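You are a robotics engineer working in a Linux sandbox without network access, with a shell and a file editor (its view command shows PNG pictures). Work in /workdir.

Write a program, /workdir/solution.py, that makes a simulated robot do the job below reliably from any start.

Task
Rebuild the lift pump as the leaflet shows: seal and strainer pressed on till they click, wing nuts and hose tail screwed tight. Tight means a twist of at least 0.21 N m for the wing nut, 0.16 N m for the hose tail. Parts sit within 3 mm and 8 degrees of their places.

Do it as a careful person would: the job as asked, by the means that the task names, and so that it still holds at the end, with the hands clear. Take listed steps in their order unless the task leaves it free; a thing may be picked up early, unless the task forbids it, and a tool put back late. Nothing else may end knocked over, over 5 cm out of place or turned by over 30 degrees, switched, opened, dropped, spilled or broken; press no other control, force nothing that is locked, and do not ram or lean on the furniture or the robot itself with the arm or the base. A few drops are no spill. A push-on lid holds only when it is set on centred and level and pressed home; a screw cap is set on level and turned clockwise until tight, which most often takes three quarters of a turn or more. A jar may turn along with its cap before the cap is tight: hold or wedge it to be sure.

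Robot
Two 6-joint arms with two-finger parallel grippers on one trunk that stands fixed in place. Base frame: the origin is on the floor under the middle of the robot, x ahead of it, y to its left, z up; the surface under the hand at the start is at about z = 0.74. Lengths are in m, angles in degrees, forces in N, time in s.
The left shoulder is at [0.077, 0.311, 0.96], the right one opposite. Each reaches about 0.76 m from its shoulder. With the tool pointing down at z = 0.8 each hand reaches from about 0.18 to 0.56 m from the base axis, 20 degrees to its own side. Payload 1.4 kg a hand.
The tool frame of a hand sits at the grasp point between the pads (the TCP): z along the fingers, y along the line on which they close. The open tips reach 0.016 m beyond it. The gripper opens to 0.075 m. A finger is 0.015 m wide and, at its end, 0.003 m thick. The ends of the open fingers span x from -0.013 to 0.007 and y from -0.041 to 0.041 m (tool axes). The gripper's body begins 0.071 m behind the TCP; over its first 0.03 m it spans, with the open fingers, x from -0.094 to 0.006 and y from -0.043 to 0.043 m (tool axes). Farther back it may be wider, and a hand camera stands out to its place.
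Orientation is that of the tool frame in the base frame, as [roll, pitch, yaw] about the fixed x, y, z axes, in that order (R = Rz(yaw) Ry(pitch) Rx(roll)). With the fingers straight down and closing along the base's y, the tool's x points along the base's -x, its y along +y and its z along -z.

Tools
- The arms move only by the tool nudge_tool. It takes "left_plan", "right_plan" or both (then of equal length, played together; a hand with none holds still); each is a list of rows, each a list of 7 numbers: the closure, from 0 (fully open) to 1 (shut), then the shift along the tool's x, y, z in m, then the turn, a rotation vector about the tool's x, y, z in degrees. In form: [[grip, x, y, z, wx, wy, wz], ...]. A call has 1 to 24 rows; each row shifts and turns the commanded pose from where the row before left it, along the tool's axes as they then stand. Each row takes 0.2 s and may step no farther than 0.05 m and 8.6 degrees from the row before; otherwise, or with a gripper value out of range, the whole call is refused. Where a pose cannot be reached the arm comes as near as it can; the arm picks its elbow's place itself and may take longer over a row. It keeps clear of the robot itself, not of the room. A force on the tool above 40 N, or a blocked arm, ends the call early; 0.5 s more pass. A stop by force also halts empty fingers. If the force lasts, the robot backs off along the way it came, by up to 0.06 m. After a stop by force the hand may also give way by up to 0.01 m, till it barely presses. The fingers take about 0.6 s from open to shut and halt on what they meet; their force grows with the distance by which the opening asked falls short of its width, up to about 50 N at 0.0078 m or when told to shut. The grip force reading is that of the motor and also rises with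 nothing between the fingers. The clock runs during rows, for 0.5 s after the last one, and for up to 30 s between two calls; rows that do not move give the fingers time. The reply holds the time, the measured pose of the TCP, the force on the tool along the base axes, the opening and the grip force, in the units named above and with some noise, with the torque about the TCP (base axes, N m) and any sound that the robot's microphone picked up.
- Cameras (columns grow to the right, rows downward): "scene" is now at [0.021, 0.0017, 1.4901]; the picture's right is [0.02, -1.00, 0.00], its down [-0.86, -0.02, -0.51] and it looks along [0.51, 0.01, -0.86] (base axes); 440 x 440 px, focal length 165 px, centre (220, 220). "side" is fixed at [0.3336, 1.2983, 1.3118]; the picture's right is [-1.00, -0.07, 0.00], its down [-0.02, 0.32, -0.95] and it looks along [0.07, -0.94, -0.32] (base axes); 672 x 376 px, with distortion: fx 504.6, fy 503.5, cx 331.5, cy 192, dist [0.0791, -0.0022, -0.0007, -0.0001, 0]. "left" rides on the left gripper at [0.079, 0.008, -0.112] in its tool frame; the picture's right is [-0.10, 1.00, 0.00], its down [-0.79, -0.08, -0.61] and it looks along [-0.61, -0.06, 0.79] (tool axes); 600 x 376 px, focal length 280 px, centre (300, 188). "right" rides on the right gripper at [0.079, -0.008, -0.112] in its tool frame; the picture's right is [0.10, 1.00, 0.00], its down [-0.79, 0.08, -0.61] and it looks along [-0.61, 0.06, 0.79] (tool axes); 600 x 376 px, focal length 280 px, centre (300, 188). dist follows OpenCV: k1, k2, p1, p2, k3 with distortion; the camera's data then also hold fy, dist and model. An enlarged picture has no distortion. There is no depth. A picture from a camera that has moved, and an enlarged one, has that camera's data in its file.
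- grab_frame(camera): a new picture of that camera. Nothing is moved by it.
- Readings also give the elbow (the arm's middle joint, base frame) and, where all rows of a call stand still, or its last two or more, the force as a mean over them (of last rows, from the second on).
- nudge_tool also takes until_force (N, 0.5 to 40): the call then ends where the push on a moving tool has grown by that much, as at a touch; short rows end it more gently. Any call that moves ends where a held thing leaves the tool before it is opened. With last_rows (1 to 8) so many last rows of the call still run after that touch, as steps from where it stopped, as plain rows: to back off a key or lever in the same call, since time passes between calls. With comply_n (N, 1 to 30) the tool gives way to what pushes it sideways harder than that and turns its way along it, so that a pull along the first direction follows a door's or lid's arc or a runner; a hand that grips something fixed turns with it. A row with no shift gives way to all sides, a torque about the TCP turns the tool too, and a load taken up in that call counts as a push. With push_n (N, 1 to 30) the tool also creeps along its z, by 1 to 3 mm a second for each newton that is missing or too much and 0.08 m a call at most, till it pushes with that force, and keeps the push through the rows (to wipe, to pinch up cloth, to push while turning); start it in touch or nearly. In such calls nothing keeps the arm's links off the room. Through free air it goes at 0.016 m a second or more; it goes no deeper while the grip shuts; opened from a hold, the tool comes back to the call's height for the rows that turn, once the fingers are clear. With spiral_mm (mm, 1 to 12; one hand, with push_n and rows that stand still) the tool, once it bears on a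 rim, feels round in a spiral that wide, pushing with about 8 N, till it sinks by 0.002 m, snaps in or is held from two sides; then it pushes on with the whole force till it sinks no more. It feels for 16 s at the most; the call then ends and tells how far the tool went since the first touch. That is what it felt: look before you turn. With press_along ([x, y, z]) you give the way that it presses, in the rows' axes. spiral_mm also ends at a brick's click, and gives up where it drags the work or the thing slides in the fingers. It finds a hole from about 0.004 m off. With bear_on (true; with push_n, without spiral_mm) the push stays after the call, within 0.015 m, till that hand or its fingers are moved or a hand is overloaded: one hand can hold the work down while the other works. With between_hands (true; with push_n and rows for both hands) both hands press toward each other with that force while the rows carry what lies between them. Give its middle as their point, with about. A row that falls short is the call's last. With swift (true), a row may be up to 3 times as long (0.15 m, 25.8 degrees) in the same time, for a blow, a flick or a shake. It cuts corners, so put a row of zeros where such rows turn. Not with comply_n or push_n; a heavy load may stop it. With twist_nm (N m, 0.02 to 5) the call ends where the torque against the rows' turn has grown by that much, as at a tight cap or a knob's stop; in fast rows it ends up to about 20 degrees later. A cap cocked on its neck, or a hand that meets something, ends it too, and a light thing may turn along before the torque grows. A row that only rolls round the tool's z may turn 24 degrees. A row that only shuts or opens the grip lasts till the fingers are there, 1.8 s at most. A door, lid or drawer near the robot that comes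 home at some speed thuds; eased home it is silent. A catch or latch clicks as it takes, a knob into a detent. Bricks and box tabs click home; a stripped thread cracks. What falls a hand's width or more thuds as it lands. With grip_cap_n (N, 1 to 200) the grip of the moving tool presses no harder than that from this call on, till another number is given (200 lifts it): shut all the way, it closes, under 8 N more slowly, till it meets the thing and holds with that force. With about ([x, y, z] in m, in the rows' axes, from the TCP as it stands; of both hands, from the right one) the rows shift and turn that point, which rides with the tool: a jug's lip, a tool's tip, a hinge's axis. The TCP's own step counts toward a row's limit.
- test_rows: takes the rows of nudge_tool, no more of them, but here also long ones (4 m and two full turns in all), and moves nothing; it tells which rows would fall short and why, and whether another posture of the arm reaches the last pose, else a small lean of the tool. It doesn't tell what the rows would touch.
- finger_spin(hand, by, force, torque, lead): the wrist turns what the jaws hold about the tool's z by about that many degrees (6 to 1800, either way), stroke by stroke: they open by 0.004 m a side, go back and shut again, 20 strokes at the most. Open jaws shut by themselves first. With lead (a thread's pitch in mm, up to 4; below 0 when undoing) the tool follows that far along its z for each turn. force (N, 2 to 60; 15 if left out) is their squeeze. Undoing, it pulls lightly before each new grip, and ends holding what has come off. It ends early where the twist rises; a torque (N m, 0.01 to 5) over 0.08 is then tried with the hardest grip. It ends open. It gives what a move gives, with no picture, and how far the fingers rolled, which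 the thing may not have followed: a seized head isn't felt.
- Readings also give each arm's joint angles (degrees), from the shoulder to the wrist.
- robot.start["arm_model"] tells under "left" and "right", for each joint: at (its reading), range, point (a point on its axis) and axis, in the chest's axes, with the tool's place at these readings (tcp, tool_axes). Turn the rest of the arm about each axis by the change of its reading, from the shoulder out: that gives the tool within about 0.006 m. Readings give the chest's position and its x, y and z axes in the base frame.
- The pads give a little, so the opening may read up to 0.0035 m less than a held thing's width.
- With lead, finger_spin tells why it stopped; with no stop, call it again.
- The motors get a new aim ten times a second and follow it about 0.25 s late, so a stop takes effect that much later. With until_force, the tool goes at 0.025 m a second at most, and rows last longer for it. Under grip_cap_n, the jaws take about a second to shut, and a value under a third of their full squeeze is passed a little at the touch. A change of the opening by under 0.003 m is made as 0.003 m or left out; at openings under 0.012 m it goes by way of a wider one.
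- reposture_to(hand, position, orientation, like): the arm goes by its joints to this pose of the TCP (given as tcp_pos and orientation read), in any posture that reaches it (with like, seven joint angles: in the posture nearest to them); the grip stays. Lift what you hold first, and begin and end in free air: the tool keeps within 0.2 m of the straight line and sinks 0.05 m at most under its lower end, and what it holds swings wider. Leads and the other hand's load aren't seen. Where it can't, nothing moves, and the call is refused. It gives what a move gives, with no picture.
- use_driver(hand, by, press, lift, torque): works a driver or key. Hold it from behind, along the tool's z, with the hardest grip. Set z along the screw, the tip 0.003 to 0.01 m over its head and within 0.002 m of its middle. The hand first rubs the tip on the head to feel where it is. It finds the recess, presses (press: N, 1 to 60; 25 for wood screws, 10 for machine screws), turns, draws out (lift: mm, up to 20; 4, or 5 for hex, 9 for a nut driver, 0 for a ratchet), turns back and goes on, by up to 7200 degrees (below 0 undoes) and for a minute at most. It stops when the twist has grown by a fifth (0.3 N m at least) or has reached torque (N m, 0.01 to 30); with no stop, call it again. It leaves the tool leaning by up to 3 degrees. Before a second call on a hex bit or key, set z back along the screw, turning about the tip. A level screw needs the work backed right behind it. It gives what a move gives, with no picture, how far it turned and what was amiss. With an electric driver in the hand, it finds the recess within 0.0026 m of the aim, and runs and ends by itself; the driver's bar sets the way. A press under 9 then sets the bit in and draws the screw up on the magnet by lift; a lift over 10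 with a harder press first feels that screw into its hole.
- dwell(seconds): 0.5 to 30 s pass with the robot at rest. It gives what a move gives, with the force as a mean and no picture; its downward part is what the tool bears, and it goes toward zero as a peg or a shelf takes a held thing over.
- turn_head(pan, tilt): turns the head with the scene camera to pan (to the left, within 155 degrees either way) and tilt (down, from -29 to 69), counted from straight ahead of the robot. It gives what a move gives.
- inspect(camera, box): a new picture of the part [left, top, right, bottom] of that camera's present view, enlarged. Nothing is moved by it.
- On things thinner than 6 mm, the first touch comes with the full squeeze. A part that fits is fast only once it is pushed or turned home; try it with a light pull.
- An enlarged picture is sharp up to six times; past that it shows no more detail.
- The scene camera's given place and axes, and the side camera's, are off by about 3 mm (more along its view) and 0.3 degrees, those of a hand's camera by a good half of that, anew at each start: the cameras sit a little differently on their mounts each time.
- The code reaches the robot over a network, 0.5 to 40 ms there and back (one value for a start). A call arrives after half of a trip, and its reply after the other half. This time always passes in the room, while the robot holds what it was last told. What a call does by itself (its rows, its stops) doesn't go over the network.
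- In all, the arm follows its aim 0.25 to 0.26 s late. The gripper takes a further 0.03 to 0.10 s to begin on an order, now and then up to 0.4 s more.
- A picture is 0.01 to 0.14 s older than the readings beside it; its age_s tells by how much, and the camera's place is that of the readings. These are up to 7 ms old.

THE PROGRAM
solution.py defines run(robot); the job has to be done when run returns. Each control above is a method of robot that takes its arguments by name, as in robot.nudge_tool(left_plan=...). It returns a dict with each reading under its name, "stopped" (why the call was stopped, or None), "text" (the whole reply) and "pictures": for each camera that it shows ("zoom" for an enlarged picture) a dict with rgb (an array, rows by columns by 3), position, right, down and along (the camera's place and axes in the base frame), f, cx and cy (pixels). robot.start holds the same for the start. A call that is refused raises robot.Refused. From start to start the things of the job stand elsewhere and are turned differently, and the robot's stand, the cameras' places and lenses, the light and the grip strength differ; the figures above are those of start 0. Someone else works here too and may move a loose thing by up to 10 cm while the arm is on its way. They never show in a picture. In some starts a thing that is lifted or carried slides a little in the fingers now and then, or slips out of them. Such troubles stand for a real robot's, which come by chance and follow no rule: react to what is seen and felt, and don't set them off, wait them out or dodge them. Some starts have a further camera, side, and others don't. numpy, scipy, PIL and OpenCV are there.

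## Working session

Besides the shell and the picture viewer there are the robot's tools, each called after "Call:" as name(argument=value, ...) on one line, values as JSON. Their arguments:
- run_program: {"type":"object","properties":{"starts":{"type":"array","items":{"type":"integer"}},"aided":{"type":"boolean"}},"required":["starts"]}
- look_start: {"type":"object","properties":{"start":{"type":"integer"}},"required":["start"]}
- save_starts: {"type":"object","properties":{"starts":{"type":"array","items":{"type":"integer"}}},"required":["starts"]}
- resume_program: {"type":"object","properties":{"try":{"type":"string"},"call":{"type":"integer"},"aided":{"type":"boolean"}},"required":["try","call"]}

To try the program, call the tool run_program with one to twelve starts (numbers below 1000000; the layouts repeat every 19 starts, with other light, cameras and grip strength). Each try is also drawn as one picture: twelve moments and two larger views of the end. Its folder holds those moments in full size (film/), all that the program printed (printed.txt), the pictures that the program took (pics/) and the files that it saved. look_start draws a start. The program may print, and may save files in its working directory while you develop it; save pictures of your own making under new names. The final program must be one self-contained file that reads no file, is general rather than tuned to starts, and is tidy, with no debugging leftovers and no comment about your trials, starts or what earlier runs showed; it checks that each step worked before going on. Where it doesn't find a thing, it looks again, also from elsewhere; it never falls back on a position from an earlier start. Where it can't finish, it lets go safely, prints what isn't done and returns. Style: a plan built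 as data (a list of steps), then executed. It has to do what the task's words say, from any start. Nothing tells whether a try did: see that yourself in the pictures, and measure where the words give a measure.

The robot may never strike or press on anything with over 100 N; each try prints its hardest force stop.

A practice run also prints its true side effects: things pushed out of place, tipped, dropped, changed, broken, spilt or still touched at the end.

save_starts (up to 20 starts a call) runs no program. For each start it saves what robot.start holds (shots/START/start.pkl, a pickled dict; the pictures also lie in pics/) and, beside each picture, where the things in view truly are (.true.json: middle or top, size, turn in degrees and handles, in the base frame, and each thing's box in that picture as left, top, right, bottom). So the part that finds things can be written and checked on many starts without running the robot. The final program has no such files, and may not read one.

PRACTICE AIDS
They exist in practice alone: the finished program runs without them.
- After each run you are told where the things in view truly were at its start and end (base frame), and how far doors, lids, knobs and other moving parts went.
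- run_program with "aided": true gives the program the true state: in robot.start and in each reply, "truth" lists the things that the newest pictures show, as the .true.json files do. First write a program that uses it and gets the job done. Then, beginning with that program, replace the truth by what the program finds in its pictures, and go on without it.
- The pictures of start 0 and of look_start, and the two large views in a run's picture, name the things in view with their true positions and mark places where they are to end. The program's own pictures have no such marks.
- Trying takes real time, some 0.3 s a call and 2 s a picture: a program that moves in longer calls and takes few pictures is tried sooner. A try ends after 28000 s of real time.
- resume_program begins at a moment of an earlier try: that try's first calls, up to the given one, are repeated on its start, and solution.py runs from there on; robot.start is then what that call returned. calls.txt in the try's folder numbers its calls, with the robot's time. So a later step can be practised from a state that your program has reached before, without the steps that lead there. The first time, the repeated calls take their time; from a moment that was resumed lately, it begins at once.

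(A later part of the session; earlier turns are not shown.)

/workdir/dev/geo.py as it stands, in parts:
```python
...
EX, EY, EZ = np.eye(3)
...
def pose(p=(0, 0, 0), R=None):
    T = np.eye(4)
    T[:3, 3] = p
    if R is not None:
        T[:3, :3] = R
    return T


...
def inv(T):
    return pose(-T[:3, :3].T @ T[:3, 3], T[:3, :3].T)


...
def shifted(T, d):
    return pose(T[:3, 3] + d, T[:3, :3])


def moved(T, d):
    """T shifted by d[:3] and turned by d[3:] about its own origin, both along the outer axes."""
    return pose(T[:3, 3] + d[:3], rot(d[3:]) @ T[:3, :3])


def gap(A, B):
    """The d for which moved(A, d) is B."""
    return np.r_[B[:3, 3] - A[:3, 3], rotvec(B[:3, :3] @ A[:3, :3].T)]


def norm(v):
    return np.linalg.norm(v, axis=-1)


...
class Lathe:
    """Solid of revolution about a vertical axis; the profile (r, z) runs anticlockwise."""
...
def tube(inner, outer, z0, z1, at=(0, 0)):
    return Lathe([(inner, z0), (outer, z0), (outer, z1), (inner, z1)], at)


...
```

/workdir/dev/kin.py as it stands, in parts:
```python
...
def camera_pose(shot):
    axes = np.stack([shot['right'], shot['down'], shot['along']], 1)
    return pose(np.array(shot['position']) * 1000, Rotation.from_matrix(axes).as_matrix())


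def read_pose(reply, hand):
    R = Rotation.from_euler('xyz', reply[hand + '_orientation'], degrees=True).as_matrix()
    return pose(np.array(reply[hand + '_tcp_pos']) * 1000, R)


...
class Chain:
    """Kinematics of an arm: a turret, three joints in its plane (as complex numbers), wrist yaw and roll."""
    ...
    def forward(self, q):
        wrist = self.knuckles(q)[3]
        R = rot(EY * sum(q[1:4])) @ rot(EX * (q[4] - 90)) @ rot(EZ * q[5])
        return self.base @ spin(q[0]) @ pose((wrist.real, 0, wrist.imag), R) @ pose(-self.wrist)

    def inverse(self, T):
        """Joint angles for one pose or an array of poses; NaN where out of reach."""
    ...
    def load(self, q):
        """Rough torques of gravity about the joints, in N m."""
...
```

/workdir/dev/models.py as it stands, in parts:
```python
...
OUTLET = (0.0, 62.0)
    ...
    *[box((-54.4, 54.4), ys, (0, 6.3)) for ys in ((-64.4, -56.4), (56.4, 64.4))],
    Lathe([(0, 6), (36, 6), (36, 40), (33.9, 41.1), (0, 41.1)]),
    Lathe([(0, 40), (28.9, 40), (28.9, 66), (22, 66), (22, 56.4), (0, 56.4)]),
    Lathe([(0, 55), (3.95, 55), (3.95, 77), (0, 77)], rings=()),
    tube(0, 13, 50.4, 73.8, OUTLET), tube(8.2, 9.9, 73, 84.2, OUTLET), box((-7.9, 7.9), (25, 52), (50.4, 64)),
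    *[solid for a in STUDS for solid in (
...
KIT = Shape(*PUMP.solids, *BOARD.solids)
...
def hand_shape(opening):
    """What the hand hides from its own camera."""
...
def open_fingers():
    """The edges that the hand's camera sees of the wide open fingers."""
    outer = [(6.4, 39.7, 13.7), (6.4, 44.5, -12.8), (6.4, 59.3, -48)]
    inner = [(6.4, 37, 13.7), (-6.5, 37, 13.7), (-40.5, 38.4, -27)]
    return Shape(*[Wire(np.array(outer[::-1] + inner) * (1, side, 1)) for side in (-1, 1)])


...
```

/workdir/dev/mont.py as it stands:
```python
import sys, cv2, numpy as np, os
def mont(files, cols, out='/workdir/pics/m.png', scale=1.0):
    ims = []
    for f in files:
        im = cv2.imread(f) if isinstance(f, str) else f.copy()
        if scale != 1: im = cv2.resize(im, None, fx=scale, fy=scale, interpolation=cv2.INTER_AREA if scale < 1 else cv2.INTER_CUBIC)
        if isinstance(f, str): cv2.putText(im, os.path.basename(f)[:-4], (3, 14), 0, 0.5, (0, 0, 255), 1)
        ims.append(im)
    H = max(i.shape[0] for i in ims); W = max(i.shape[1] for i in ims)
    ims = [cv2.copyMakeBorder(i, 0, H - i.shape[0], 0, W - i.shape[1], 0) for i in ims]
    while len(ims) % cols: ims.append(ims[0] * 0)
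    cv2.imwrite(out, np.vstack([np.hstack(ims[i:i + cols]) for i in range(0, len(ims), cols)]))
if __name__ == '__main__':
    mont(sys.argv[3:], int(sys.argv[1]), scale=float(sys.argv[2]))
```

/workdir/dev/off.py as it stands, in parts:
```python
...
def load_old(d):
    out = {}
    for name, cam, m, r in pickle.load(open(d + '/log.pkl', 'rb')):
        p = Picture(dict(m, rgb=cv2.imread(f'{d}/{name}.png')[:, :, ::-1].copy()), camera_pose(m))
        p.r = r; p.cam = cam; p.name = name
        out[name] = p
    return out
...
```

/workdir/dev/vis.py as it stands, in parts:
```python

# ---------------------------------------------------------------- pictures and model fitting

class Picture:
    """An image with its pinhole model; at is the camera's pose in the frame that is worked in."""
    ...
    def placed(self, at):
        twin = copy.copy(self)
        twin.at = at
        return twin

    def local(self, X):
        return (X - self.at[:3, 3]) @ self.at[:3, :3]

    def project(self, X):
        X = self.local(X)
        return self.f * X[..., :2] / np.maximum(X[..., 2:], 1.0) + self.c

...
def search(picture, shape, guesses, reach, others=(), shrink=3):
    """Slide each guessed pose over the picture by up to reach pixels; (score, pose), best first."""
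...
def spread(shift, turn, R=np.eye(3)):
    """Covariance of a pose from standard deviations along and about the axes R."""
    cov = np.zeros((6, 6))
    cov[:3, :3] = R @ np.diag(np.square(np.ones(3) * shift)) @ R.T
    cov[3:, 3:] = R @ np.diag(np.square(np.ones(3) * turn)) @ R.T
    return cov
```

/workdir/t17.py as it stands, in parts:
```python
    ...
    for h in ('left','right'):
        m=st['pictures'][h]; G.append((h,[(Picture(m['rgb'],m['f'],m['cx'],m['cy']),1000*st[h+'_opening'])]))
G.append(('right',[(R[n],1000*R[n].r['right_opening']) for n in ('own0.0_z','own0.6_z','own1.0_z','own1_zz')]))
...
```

```bash
cd /workdir/dev; python3 - <<'E'
s=open('models.py').read()
s=s.replace("Lathe([(0, 6), (36, 6), (36, 40), (33.9, 41.1), (0, 41.1)]),\n    Lathe([(0, 40), (28.9, 40),","Lathe([(0, 6), (36, 6), (36, 48.2), (33.9, 50.3), (0, 50.3)]),\n    Lathe([(0, 49), (28.9, 49),")
s=s.replace("(3.95, 77), (0, 77)]","(3.95, 79), (0, 79)]").replace("tube(8.2, 9.9, 73, 84.2, OUTLET)","tube(8.25, 9.9, 73, 84.1, OUTLET)")
open('models.py','w').write(s)
E
cat > arm.py <<'E'


# ---------------------------------------------------------------- one arm, calibrated by its own camera

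FULL_OPENING = 75.0
FRICTION = np.array([0.15, 0.33, 0.25, 0.2, 0.22, 0.22])
# What parts the true pose from the reading: joint offsets, sag under weight, backlash, the stand,
# the camera's mount, and a rest that holds only near the present posture.
ERROR_MEAN = np.array([[0] * 6, [0, 0.04, 0, 0.3, 0.6, 0], [-0.15, -0.04, -0.01, -0.03, -0.06, -0.06],
                       [0] * 6, [0] * 6, [0] * 6], float).ravel()
ERROR_SPREAD = np.array([[1.5] * 6, [0, 0.08, 0.12, 0.3, 0.6, 0.8], [0.04] * 6,
                         [4, 4, 4, 0.7, 1.0, 0.7], [1.6] * 3 + [0.2] * 3, [0.3] * 3 + [0.06] * 3]).ravel()


class Arm:
    """Poses given to it and told by it are the true ones of the fingers, in the bench's frame."""

    def __init__(self, robot, hand):
        self.robot, self.hand = robot, hand
        self.chain = Chain(robot.start, hand)
        self.view = robot.start['pictures'][hand]
        self.lens = inv(read_pose(robot.start, hand)) @ camera_pose(self.view)
        self.error, self.cov = ERROR_MEAN.copy(), np.diag(ERROR_SPREAD ** 2)
        self.q = self.aim = self.chain.inverse(read_pose(robot.start, hand))
        self.way, self.trim = np.zeros(6), np.zeros(6)
        self.closure, self.cap, self.adrift = 0.0, 200.0, False
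        self.note(robot.start)

    def tool(self, q=None, error=None):
        offset, sag, slack, stand, _, rest = (self.error if error is None else error).reshape(6, 6)
        q = (self.q if q is None else q) + offset
        T = self.chain.forward(q + sag * self.chain.load(q) + slack * self.way)
        return moved(self.chain.base, stand) @ inv(self.chain.base) @ T @ moved(np.eye(4), rest)

    def mount(self, error=None):
        return moved(np.eye(4), (self.error if error is None else error)[24:30]) @ self.lens

    def camera(self, error=None):
        return self.tool(None, error) @ self.mount(error)

    def rough_joints(self, T):
        offset, _, _, stand, _, rest = self.error.reshape(6, 6)
        base = self.chain.base
        return self.chain.inverse(base @ inv(moved(base, stand)) @ T @ inv(moved(np.eye(4), rest))) - offset

    def joints(self, T, way=None):
        offset, sag, slack = self.error[:18].reshape(3, 6)
        q = self.rough_joints(T)
        if np.isnan(q).any():
            raise Trouble('a pose is out of reach')
        return q - sag * self.chain.load(q + offset) - slack * (self.way if way is None else way)

    def note(self, reply):
        """Take in the readings of a reply."""
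        q = self.chain.inverse(read_pose(reply, self.hand))
        keep = np.exp(-norm(q - self.q) / 25)
        decay = np.r_[np.ones(30), np.full(6, keep)]
        self.error = self.error * decay
        self.cov = self.cov * np.outer(decay, decay) + np.diag((1 - decay ** 2) * ERROR_SPREAD ** 2)
        self.q, self.reply = q, reply
        self.opening = reply[self.hand + '_opening'] * 1000
        return reply

    def rows(self, path, pace):
        """Rows that lead the motors' aim through the joint angles in path, and each joint's last direction."""
        rows, way, q = [], self.way, self.aim
        for goal in path:
            d = gap(self.chain.forward(q), self.chain.forward(goal))
            count = int(max(norm(d[:3]) / 45, norm(d[3:]) / 8) / pace) + 1
            for count in range(count, 4 * count + 1):
                poses = [self.chain.forward(step) for step in np.linspace(q, goal, count + 1)]
                steps = np.array([gap(np.eye(4), inv(a) @ b) for a, b in zip(poses, poses[1:])])
                if norm(steps[:, :3]).max() < 49.5 and norm(steps[:, 3:]).max() < 8.55:
                    break
            rows += [[self.closure, *(step[:3] / 1000).tolist(), *step[3:].tolist()] for step in steps]
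            way = np.clip(way + (goal - q) / FRICTION, -1, 1)
            q = goal
        return rows, way

    def run(self, path, pace=1.0, **options):
        """Aim the motors at the joint angles in path, one after the other."""
        rows, self.way = self.rows(path, pace)
        self.aim = path[-1]
        for first in range(0, len(rows), 24):
            reply = self.note(self.robot.nudge_tool(**{self.hand + '_plan': rows[first:first + 24]}, **options))
            if reply['stopped'] or 'short' in reply['text']:
                self.aim, self.adrift = self.q, True
                break
        return reply

    def regain(self):
        """In free air: make the motors' aim known again after a call that ended early."""
        if self.adrift:
            T = self.chain.forward(self.aim)
            self.note(self.robot.reposture_to(
                hand=self.hand, position=(T[:3, 3] / 1000).tolist(),
                orientation=Rotation.from_matrix(T[:3, :3]).as_euler('xyz', degrees=True).tolist()))
            self.adrift = False

    def follow(self, path, pace=1.0, **options):
        """Bring the motors through path, aiming ahead by what friction takes."""
        way, q, aims = self.way, self.q, []
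        for goal in path:
            way, q = np.clip(way + (goal - q) / FRICTION, -1, 1), goal
            aims.append(goal + FRICTION * way)
        return self.run(aims, pace, **options)

    def line(self, A, B, step=25.0):
        d = gap(A, B)
        count = int(max(norm(d[:3]) / step, norm(d[3:]) / 8)) + 1
        return [self.joints(moved(A, d * i / count)) for i in range(1, count + 1)]

    def glide(self, T, step=25.0, **options):
        return self.follow(self.line(self.tool(), T, step), **options)

    def settle(self, T, within, tries=6):
        """Come down on T, each joint from one side, again and again till the tool is within so many mm."""
        drop = self.joints(T) - self.joints(shifted(T, 8 * EZ))
        way = np.where(np.abs(drop) > 0.1, np.sign(drop), 1)
        run_up = way * np.maximum(np.abs(drop), 0.9)
        for _ in range(tries):
            goal = self.joints(T, way)
            aim = goal + (FRICTION + self.trim) * way
            self.run([aim - run_up * share - 2 * FRICTION * way * (share == 1) for share in (1, 1, 0.6, 0.3, 0)])
            self.trim = np.clip(self.trim + 0.5 * (goal - self.q) * way, -0.4, 0.6)
            miss = gap(self.tool(), T)
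            if norm(miss[:3] * (1, 1, 0.5)) < within:
                break
        return miss

    def grip(self, opening, force=None):
        """Open to so many mm, or (opening 0) shut with the force."""
        self.closure = float(np.clip(1 - opening / FULL_OPENING, 0, 1))
        cap = 200.0 if force is None or force >= 50 else float(force)
        options = {} if cap == self.cap else {'grip_cap_n': cap}
        self.cap = cap
        return self.run([self.aim], **options)

    def look(self, point=None, radius=0.0):
        """A picture by the hand's camera, enlarged to a ball round point if one is given."""
        here = Picture(self.view, self.camera())
        half = 0 if point is None else np.clip(radius * here.f / max(here.local(point)[2], 60), 31, 188)
        if point is None or half == 188:
            shot = self.robot.grab_frame(camera=self.hand)['pictures'][self.hand]
        else:
            half = half * here.size / here.size[1]
            middle = np.clip(here.project(point), half, here.size - half)
            box = np.round(np.r_[middle - half, middle + half]).astype(int).tolist()
            shot = self.robot.inspect(camera=self.hand, box=box)['pictures']['zoom']
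        self.q = self.chain.inverse(camera_pose(shot) @ inv(self.lens))
        return Picture(shot, self.camera())

    def learn(self, pictures, shape, T, place, others=(), least=0.35):
        """Correct the arm's errors by pictures of a shape known to be at T; place(error) is the camera's pose."""
        at = place(self.error)
        pictures = [picture.placed(at) for picture in pictures]

        def seeming(error):
            return gap(T, at @ inv(place(error)) @ T)

        H = np.array([seeming(self.error + d) / 0.01 for d in 0.01 * np.eye(len(self.error))]).T
        S = H @ self.cov @ H.T + spread(0.02, 0.005)
        widest = min(pictures, key=lambda picture: picture.f)
        doubt = np.sqrt(np.trace(S[:3, :3])) * widest.f / norm(T[:3, 3] - at[:3, 3])
        guess = T
        if doubt > 4:
            rolls = (0,) if doubt < 12 else (-4, -2, 0, 2, 4)
            found = search(widest, shape, [moved(T, np.r_[0, 0, 0, at[:3, 2] * a]) for a in rolls], min(3 * doubt, 70), others)
            if not found:
                return False
            guess = fit([widest], shape, found[0][1], T, S, others, (8, 5, 3)).T
        result = fit(pictures, shape, guess, T, S, others, (8, 5, 3, 3))
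        d, weight = gap(T, result.T), np.linalg.inv(S)
        if result.share < least or d @ weight @ d > 80:
            return False
        gain = self.cov @ H.T @ weight
        for _ in range(3):
            self.error = self.error + gain @ (d - seeming(self.error))
        self.cov = self.cov - gain @ (S - np.linalg.inv(result.info + weight)) @ gain.T
        return True
E
cat > ../t22.py <<'E'
exec(open('dev/off.py').read())
class Trouble(Exception): pass
log = {n:(cam,m,r) for n,cam,m,r in pickle.load(open('runs/007_start8/log.pkl','rb'))}
moves, st = pickle.load(open('runs/007_start8/moves.pkl','rb'))
R=load_old('runs/007_start8'); B=pose([397,18,754]); cal=pickle.load(open('cal8b.pkl','rb'))
class Rb: start=pickle.load(open('shots/8/start.pkl','rb'))
for h in('right','left'):
    a=Arm(Rb,h); t=time.time()
    print(a.learn([Picture(Rb.start['pictures'][h],np.eye(4))],open_fingers(),np.eye(4),a.mount), a.error[24:30], np.sqrt(np.diag(a.cov))[24:30])
    for n,T,_ in cal:
        cam,m,r=log[n+'_full']
        if cam!=h or n+'_z' not in log: continue
        a.note(r); a.q=a.chain.inverse(camera_pose(m)@inv(a.lens))
        mv=[x for x in moves if x[3]['time_s']==r['time_s']][0]; a.way=np.sign(mv[2]-mv[1])*([-1,1,1,1,-1,-1] if h=='left' else 1)
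        before=a.tool(); t=time.time()
        ok=a.learn([R[n+'_full'],R[n+'_z']],KIT,B,a.camera,[(hand_shape(75),a.tool())])
        print(n,ok,gap(before,a.tool()),'%.1fs'%(time.time()-t))
    print(a.error.reshape(6,6))
E
cd ..; python3 t22.py
```

```text
True [ 1.88  1.07  1.06 -0.1   0.01  0.06] [0.2  0.14 0.5  0.15 0.18 0.18]
r00 True [ 3.52  0.06  2.48  0.32 -1.64  2.19] 0.3s
r01 True [-1.52  0.74  0.33  0.09  0.24  0.09] 0.2s
r02 True [-0.04 -0.33  0.1  -0.04 -0.02 -0.02] 0.2s
r03 True [ 0.81 -0.66  0.97  0.04 -0.02  0.05] 0.2s
r04 True [ 0.12  0.33  0.6   0.13  0.08 -0.  ] 0.2s
r05 True [ 0.07 -0.21 -0.25 -0.11 -0.01  0.  ] 0.2s
r06 True [-0.08 -0.25 -0.11 -0.04 -0.07  0.  ] 0.2s
r07 True [ 0.14 -0.58 -0.55 -0.17  0.17  0.01] 0.2s
r08 True [ 0.04  0.15  0.09  0.09 -0.07 -0.03] 0.2s
r09 True [-0.13 -0.21  0.16 -0.06  0.03  0.02] 0.2s
r10 True [ 0.03  0.02  0.05  0.01 -0.01  0.01] 0.2s
r11 True [-0.02 -0.16 -0.06 -0.   -0.01 -0.02] 0.2s
r12 True [ 0.72  0.43  0.01  0.04 -0.11 -0.01] 0.2s
r13 True [ 0.19  0.48  0.44  0.06 -0.    0.04] 0.2s
r14 True [ 0.03  0.13  0.1   0.06 -0.01  0.  ] 0.2s
r15 True [ 0.12  0.15 -0.06 -0.   -0.02 -0.  ] 0.2s
r16 True [0.1  0.63 0.25 0.05 0.01 0.04] 0.2s
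r17 True [-0.02 -0.15 -0.14 -0.05  0.01 -0.02] 0.2s
r18 True [-0.15 -0.21 -0.02 -0.    0.08 -0.01] 0.2s
r20 True [-0.18  0.99 -0.93  0.09 -0.01  0.02] 0.2s
r21 True [-0.33 -0.03  0.13 -0.    0.04  0.02] 0.2s
r22 True [-0.15 -0.    0.08  0.01 -0.    0.01] 0.2s
r23 True [ 0.12  0.2  -0.05  0.03 -0.04 -0.02] 0.2s
r24 True [-0.78  0.01 -0.3   0.02  0.07  0.  ] 0.2s
[[-0.22  0.38 -0.2  -0.74 -0.66 -2.64]
 [ 0.    0.03  0.07  0.32  0.73  0.02]
 [-0.17 -0.04 -0.01 -0.03 -0.06 -0.07]
 [-0.1  -0.6   0.91 -0.13 -0.84 -0.03]
 [ 2.06  0.97  0.69  0.04  0.02  0.16]
 [ 0.44 -0.42  0.2   0.01  0.04  0.02]]
True [ 0.17  0.73 -1.54 -0.12  0.02  0.07] [0.21 0.14 0.51 0.15 0.18 0.18]
l00 True [-4.72 -7.7   2.81  0.85 -1.71 -2.41] 0.3s
l01 True [-0.33  4.37  2.38 -0.73 -1.48 -0.29] 0.2s
l02 True [ 1.34 -0.35 -0.17 -0.04 -0.12  0.02] 0.2s
l04 True [-0.4  -0.7  -0.1  -0.07 -0.02 -0.  ] 0.2s
l05 True [ 0.29 -0.6   0.65 -0.06 -0.04 -0.04] 0.2s
l06 True [-0.08 -0.67 -0.12  0.02  0.04 -0.04] 0.2s
l07 True [ 0.08  0.33 -0.16 -0.04 -0.01  0.03] 0.2s
l08 True [-0.05 -0.08 -0.18  0.04  0.    0.02] 0.2s
l09 True [ 0.31 -0.42  0.09 -0.1  -0.03  0.04] 0.1s
l10 True [-0.28 -0.02 -0.02 -0.06  0.03 -0.01] 0.2s
l11 True [ 0.08 -0.24 -0.07 -0.06  0.02  0.04] 0.2s
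l12 True [-0.14 -0.01 -0.07  0.03  0.01 -0.01] 0.2s
l14 True [ 0.27  0.41 -0.07  0.01 -0.01  0.02] 0.1s
l15 True [-0.29 -0.39 -0.19 -0.02  0.04 -0.03] 0.2s
l16 True [-0.68  0.09 -0.46 -0.04  0.16  0.  ] 0.2s
l18 True [ 0.01 -0.07 -0.08  0.    0.01  0.  ] 0.2s
l19 True [-0.11  0.2  -0.06  0.02 -0.01  0.03] 0.2s
l20 True [-0.14 -0.13  0.02 -0.01 -0.02 -0.  ] 0.2s
l22 True [-0.32  0.07 -0.04  0.   -0.01  0.  ] 0.2s
l23 True [-0.21 -0.08 -0.27  0.02  0.   -0.01] 0.2s
l24 True [-0.14  0.11 -0.06  0.01  0.02 -0.01] 0.2s
[[-0.08  0.81  0.65 -2.43 -0.08  2.97]
 [ 0.    0.03 -0.07  0.2   0.72  0.  ]
 [-0.14 -0.04 -0.01 -0.03 -0.07 -0.06]
 [-6.38 -2.12  1.08  0.08 -1.43 -0.06]
 [ 0.61  0.67 -2.52 -0.13  0.01  0.17]
 [ 0.08  0.1   0.03 -0.01  0.01  0.  ]]
```

```bash
cd /workdir; python3 - <<'E'
import json, numpy as np, cv2
m=json.load(open('start0/pics/000_side.json')); print(m)
R=np.stack([m['right'],m['down'],m['along']],1); C=np.array(m['position'])*1000
for z in (850,880,900):
  for uv in [(430,260),(585,262),(412,156),(430,310)]:
    d=R@np.array([(uv[0]-m['cx'])/m['f'],(uv[1]-m['cy'])/m['f'],1]); print(z,uv,(C+d*(z-C[2])/d[2]).round())
E
python3 - <<'E'
import json
d=json.load(open('/workdir/shots/6/pics/000_scene.true.json')); d=d if isinstance(d,list) else d['things']
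for t in d: print({k:v for k,v in t.items() if k not in('box','own_corners','corners')})
E
cat runs/007_start8/printed.txt | head -20; grep -h -o 'short[^"]*' runs/00*/printed.txt | head
```

```text
{'position': [0.3336, 1.2983, 1.3118], 'right': [-0.9976, -0.0692, 0.0], 'down': [-0.0224, 0.3227, -0.9462], 'along': [0.0655, -0.944, -0.3235], 'f': 504.6, 'cx': 331.5, 'cy': 192.0, 'fy': 503.5, 'dist': [0.0791, -0.0022, -0.0007, -0.0001, 0], 'model': 'radial', 'age_s': 0.03}
850 (430, 260) [198. 362. 850.]
850 (585, 262) [-112.  350.  850.]
850 (412, 156) [ 168. -466.  850.]
850 (430, 310) [220. 551. 850.]
880 (430, 260) [207. 423. 880.]
880 (585, 262) [-83. 411. 880.]
880 (412, 156) [ 178. -351.  880.]
880 (430, 310) [227. 599. 880.]
900 (430, 260) [213. 464. 900.]
900 (585, 262) [-64. 453. 900.]
900 (412, 156) [ 186. -275.  900.]
900 (430, 310) [232. 632. 900.]
{'name': 'pump impeller', 'centre': [0.32, 0.2, 0.769], 'size': [0.04, 0.04, 0.016], 'yaw': -90.0, 'tilt': 0, 'foot_top_z': [0.761, 0.777]}
{'name': 'pump gasket', 'centre': [0.43, 0.184, 0.764], 'size': [0.082, 0.09, 0.004], 'yaw': -90.0, 'tilt': 0, 'foot_top_z': [0.762, 0.766]}
{'name': 'pump cover', 'centre': [0.354, -0.285, 0.762], 'size': [0.082, 0.09, 0.024], 'yaw': -161.0, 'tilt': 19, 'foot_top_z': [0.732, 0.791]}
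{'name': 'valve poppet', 'centre': [0.412, 0.297, 0.773], 'size': [0.014, 0.014, 0.038], 'yaw': -99.0, 'tilt': 0, 'foot_top_z': [0.754, 0.792]}
{'name': 'shaft seal', 'centre': [0.32, 0.135, 0.765], 'size': [0.02, 0.02, 0.008], 'yaw': -90.0, 'tilt': 0, 'foot_top_z': [0.761, 0.769]}
{'name': 'wing nut', 'centre': [0.507, 0.136, 0.761], 'size': [0.03, 0.014, 0.019], 'yaw': 90.0, 'tilt': 90, 'foot_top_z': [0.754, 0.768]}
{'name': 'wing nut', 'centre': [0.533, -0.108, 0.749], 'size': [0.03, 0.014, 0.019], 'yaw': -89.0, 'tilt': 0, 'foot_top_z': [0.74, 0.759]}
{'name': 'wing nut', 'centre': [0.233, -0.224, 0.747], 'size': [0.03, 0.014, 0.019], 'yaw': -63.0, 'tilt': 90, 'foot_top_z': [0.74, 0.754]}
{'name': 'inlet strainer', 'centre': [0.239, -0.072, 0.751], 'size': [0.034, 0.034, 0.022], 'yaw': -6.0, 'tilt': 0, 'foot_top_z': [0.74, 0.762]}
{'name': 'hose tail', 'centre': [0.488, 0.271, 0.772], 'size': [0.03, 0.03, 0.036], 'yaw': -66.0, 'tilt': 0, 'foot_top_z': [0.754, 0.789]}
{'name': 'pump motor', 'centre': [0.395, 0.03, 0.797], 'size': [0.13, 0.092, 0.085], 'yaw': -90.0, 'tilt': 0, 'foot_top_z': [0.754, 0.839]}
{'name': 'lift pump kit board', 'centre': [0.395, 0.02, 0.753], 'size': [0.58, 0.25, 0.026], 'yaw': -90.0, 'tilt': 0, 'foot_top_z': [0.74, 0.766]}
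{'name': 'lift pump leaflet', 'centre': [0.666, 0.012, 0.873], 'size': [0.42, 0.193, 0.265], 'yaw': -91.0, 'tilt': 0, 'foot_top_z': [0.74, 1.005]}
{'name': 'orange t-shirt', 'centre': [0.534, -0.422, 0.777], 'top_z': 0.865, 'lies_open': 0.18, 'neck': [0.623, -0.433, 0.745]}
```

```bash
cd /workdir; python3 dev/mont.py 2 1.6 shots/7/pics/000_scene.png shots/16/pics/000_scene.png shots/7/pics/000_side.png shots/16/pics/000_side.png 2>&1 | tail -1; ls shots/*/pics/*side.png; cat shots/7/pics/000_scene.json; echo; cat shots/16/pics/000_scene.json
```

```text
shots/0/pics/000_side.png
shots/1/pics/000_side.png
shots/10/pics/000_side.png
shots/11/pics/000_side.png
shots/12/pics/000_side.png
shots/13/pics/000_side.png
shots/14/pics/000_side.png
shots/15/pics/000_side.png
shots/16/pics/000_side.png
shots/17/pics/000_side.png
shots/18/pics/000_side.png
shots/2/pics/000_side.png
shots/3/pics/000_side.png
shots/4/pics/000_side.png
shots/5/pics/000_side.png
shots/6/pics/000_side.png
shots/7/pics/000_side.png
shots/8/pics/000_side.png
shots/9/pics/000_side.png
{"position": [0.0099, 0.0193, 1.4828], "right": [0.3266, -0.9452, 0.0], "down": [-0.8646, -0.2987, -0.404], "along": [0.3819, 0.132, -0.9147], "f": 214.8, "cx": 220.0, "cy": 220.0, "age_s": 0.1}
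{"position": [0.0127, 0.0035, 1.4825], "right": [0.0599, -0.9982, 0.0], "down": [-0.9152, -0.0549, -0.3992], "along": [0.3985, 0.0239, -0.9168], "f": 174.2, "cx": 220.0, "cy": 220.0, "age_s": 0.029}
```

View /workdir/pics/m.png

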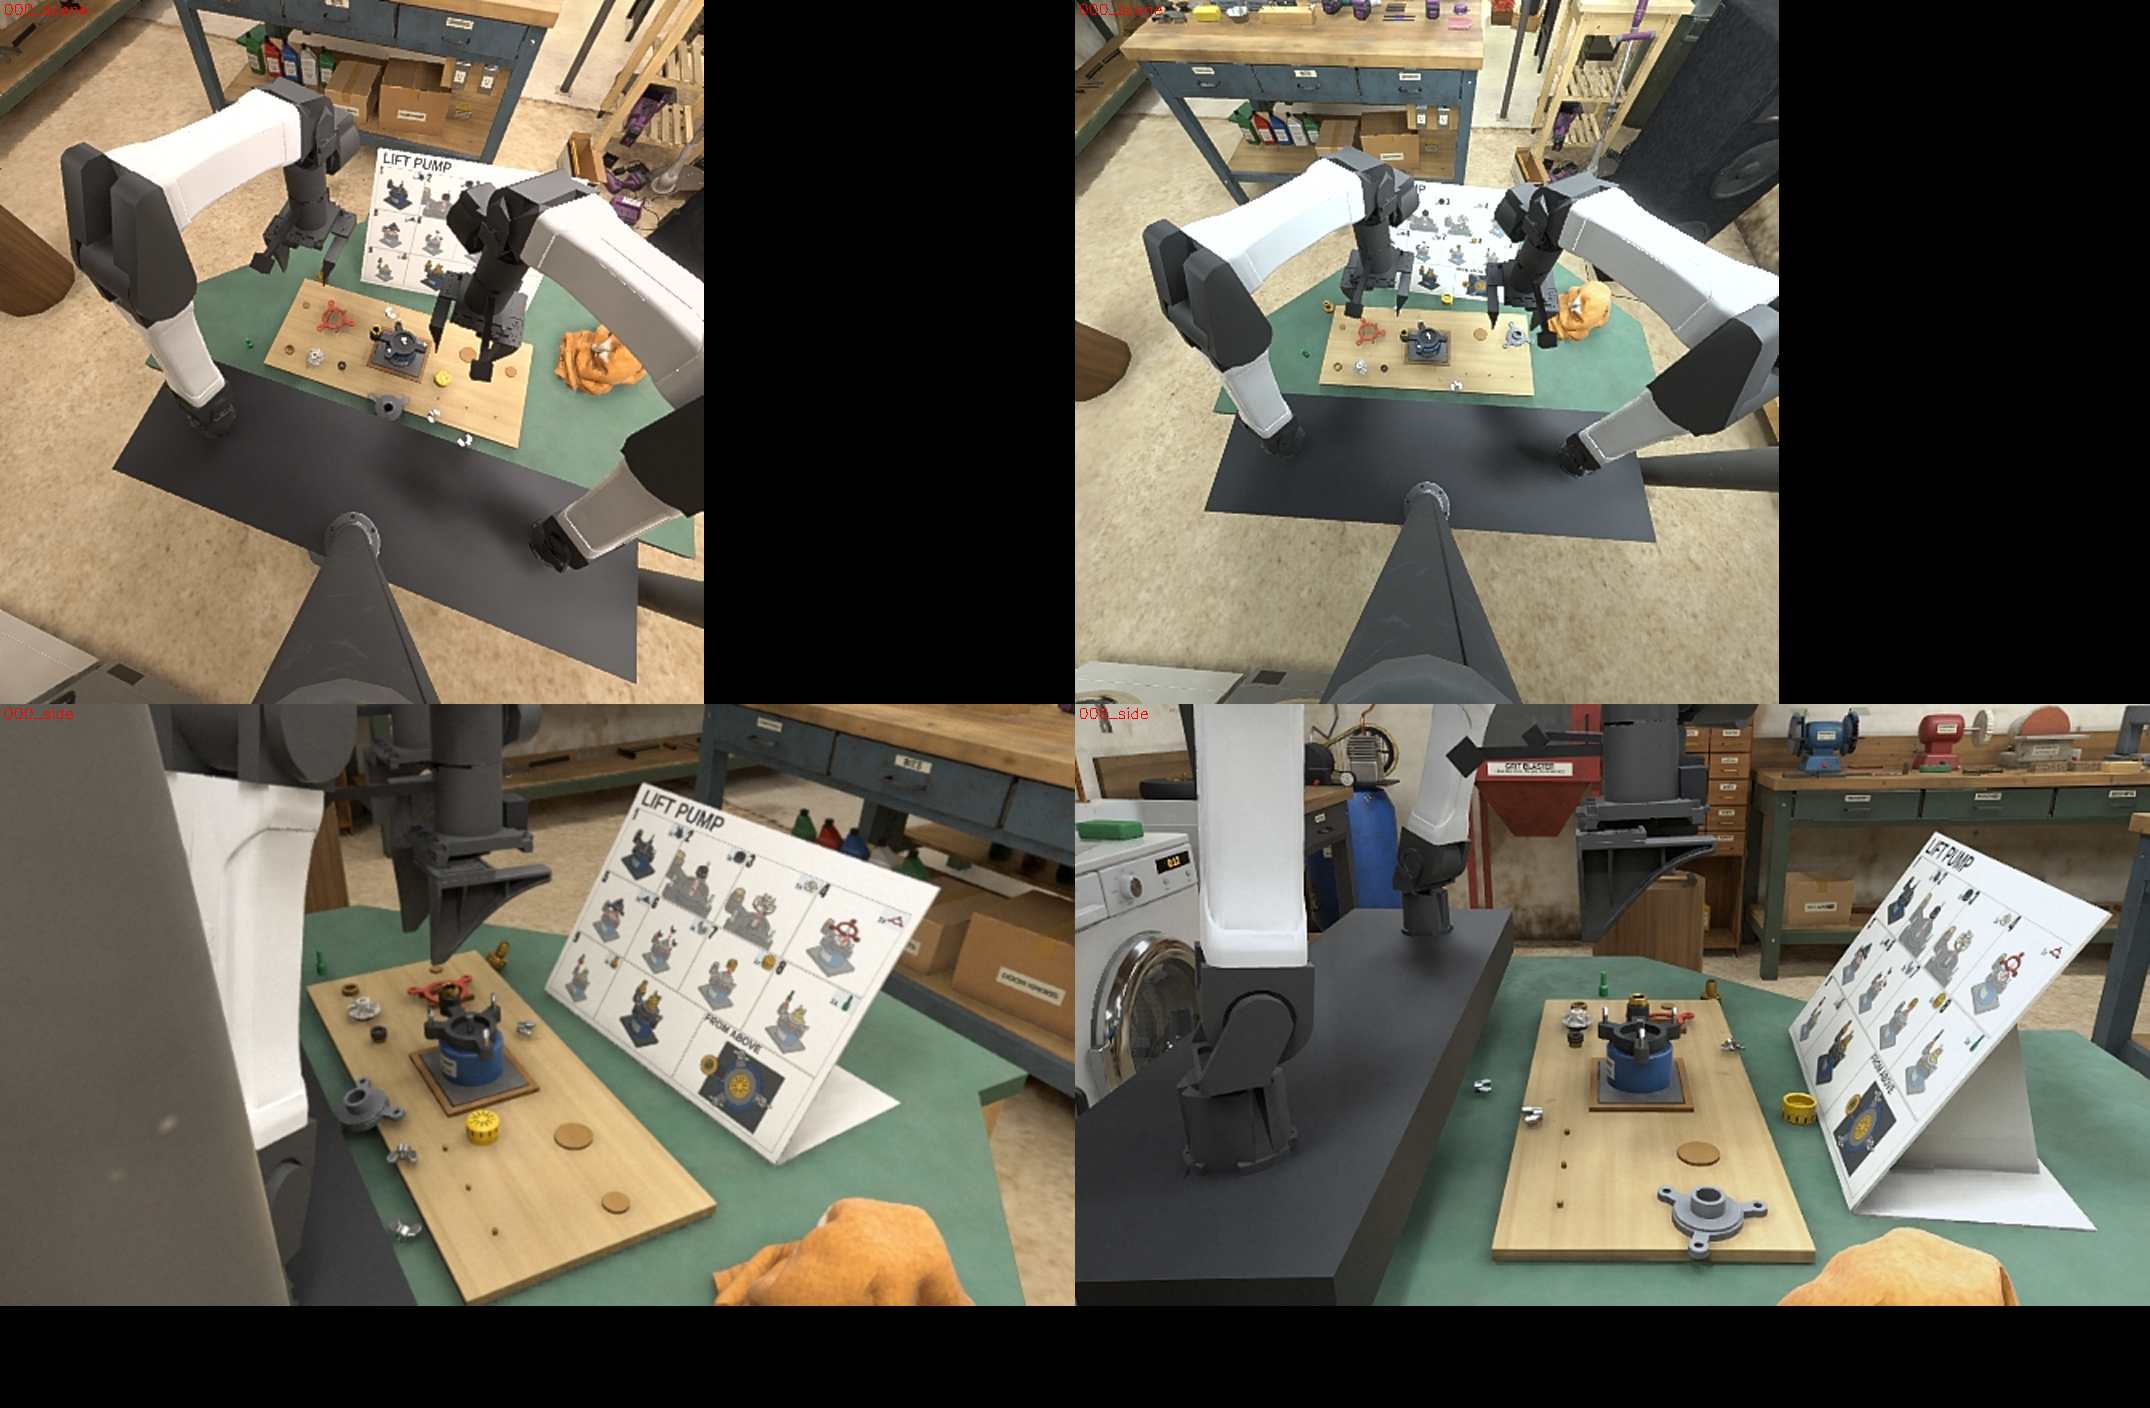

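```bash
cd /workdir; python3 - <<'E'
import json, numpy as np, cv2
def ray(f,uv):
    m=json.load(open(f)); R=np.stack([m['right'],m['down'],m['along']],1); C=np.array(m['position'])*1000
    K=np.array([[m['f'],0,m['cx']],[0,m.get('fy',m['f']),m['cy']],[0,0,1]]); x=cv2.undistortPoints(np.array([[uv]],float),K,np.array(m.get('dist',[0]*5),float))[0,0]
    return C,R@np.r_[x,1]
def tri(*rs):
    A=sum(np.eye(3)-np.outer(d,d)/(d@d) for C,d in rs); b=sum((np.eye(3)-np.outer(d,d)/(d@d))@C for C,d in rs); return np.linalg.solve(A,b).round()
sc='shots/16/pics/000_scene.json'; sd='shots/16/pics/000_side.json'
p=lambda x,y,ox,oy:((x-ox)/1.6,(y-oy)/1.6)
print(tri(ray(sc,p(1232,392,1075,0)),ray(sd,p(1511,909,1075,704))), tri(ray(sc,p(1630,413,1075,0)),ray(sd,p(1333,1277,1075,704))))
C,d=ray(sd,p(1513,951,1075,704)); print(C+d*(400-C[1])/d[1])
E
sed -n '/== 1[3-8]/,+2p' all_truth.txt | sed "s/{'name.*//"
```

```text
[160. 465. 854.] [ 163. -437.  863.]
[168.93159845 400.         803.93550048]
== 13 [0.27 0.06 0.99] [ 0.29 -0.16  1.01] [4.3, 65.4] 4 199
   tail 0.477 0.265 0.772 177 0;   strainer 0.504 -0.252 0.765 60 0;   leaflet 0.679 -0.025 0.873 -90 0;
   cover 0.248 -0.141 0.761 -7 13;   motor 0.395 0.03 0.797 -90 0;   poppet 0.251 0.322 0.759 6 0;   nut 0.238 -0.223 0.747 -112 90;   nut 0.285 -0.291 0.747 -179 90;   nut 0.471 -0.304 0.747 168 90;
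== 14 [0.27 0.45 0.99] [ 0.3  -0.16  0.99] [-3.7, 59.3] 4 193
   tail 0.426 0.303 0.758 2 0;   strainer 0.598 0.043 0.765 -133 0;   cover 0.545 -0.191 0.766 -90 0;   motor 0.495 -0.02 0.797 -90 0;   poppet 0.604 0.201 0.773 5 0;   nut 0.397 -0.359 0.747 -176 90;   nut 0.403 -0.271 0.761 108 90;   nut 0.608 -0.031 0.761 -142 90;
== 15 [0.27 0.45 0.99] [ 0.3  -0.13  0.99] [4.9, 56.0] 4 165
== 16 [0.31 0.11 0.99] [ 0.29 -0.16  0.99] [3.4, 66.5] 4 174
   tail 0.462 0.331 0.758 40 0;   strainer 0.511 -0.03 0.751 -139 180;   leaflet 0.629 -0.004 0.873 -95 0;
   cover 0.388 -0.243 0.766 -106 0;   motor 0.345 0.03 0.797 -90 0;   poppet 0.304 0.365 0.759 46 0;   nut 0.169 0.032 0.747 100 90;   nut 0.234 -0.062 0.761 -76 90;   nut 0.462 0.117 0.761 9 90;
== 17 [0.26 0.08 0.99] [ 0.29 -0.17  0.99] [0.2, 60.8] 4 206
   tail 0.359 0.355 0.752 -100 107;   strainer 0.37 -0.099 0.765 98 0;   leaflet 0.671 -0.027 0.873 -80 0;
   cover 0.221 -0.244 0.757 -147 12;   motor 0.395 0.03 0.797 -90 0;   poppet 0.441 0.258 0.773 -173 0;   nut 0.255 0.07 0.747 94 90;   nut 0.364 -0.297 0.747 0 90;   nut 0.444 -0.066 0.761 -30 90;
== 18 [0.26 0.08 1.02] [ 0.31 -0.24  0.99] [-6.0, 64.0] 4 173
   tail 0.331 0.244 0.772 -14 0;   strainer 0.308 -0.353 0.751 41 0;   leaflet 0.662 -0.093 0.873 -91 0;
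   cover 0.414 -0.236 0.766 -16 0;   motor 0.395 -0.02 0.797 -90 0;   poppet 0.516 0.253 0.773 147 0;   nut 0.242 -0.194 0.747 171 90;   nut 0.248 -0.129 0.747 -167 90;   nut 0.297 0.01 0.761 27 90;
```

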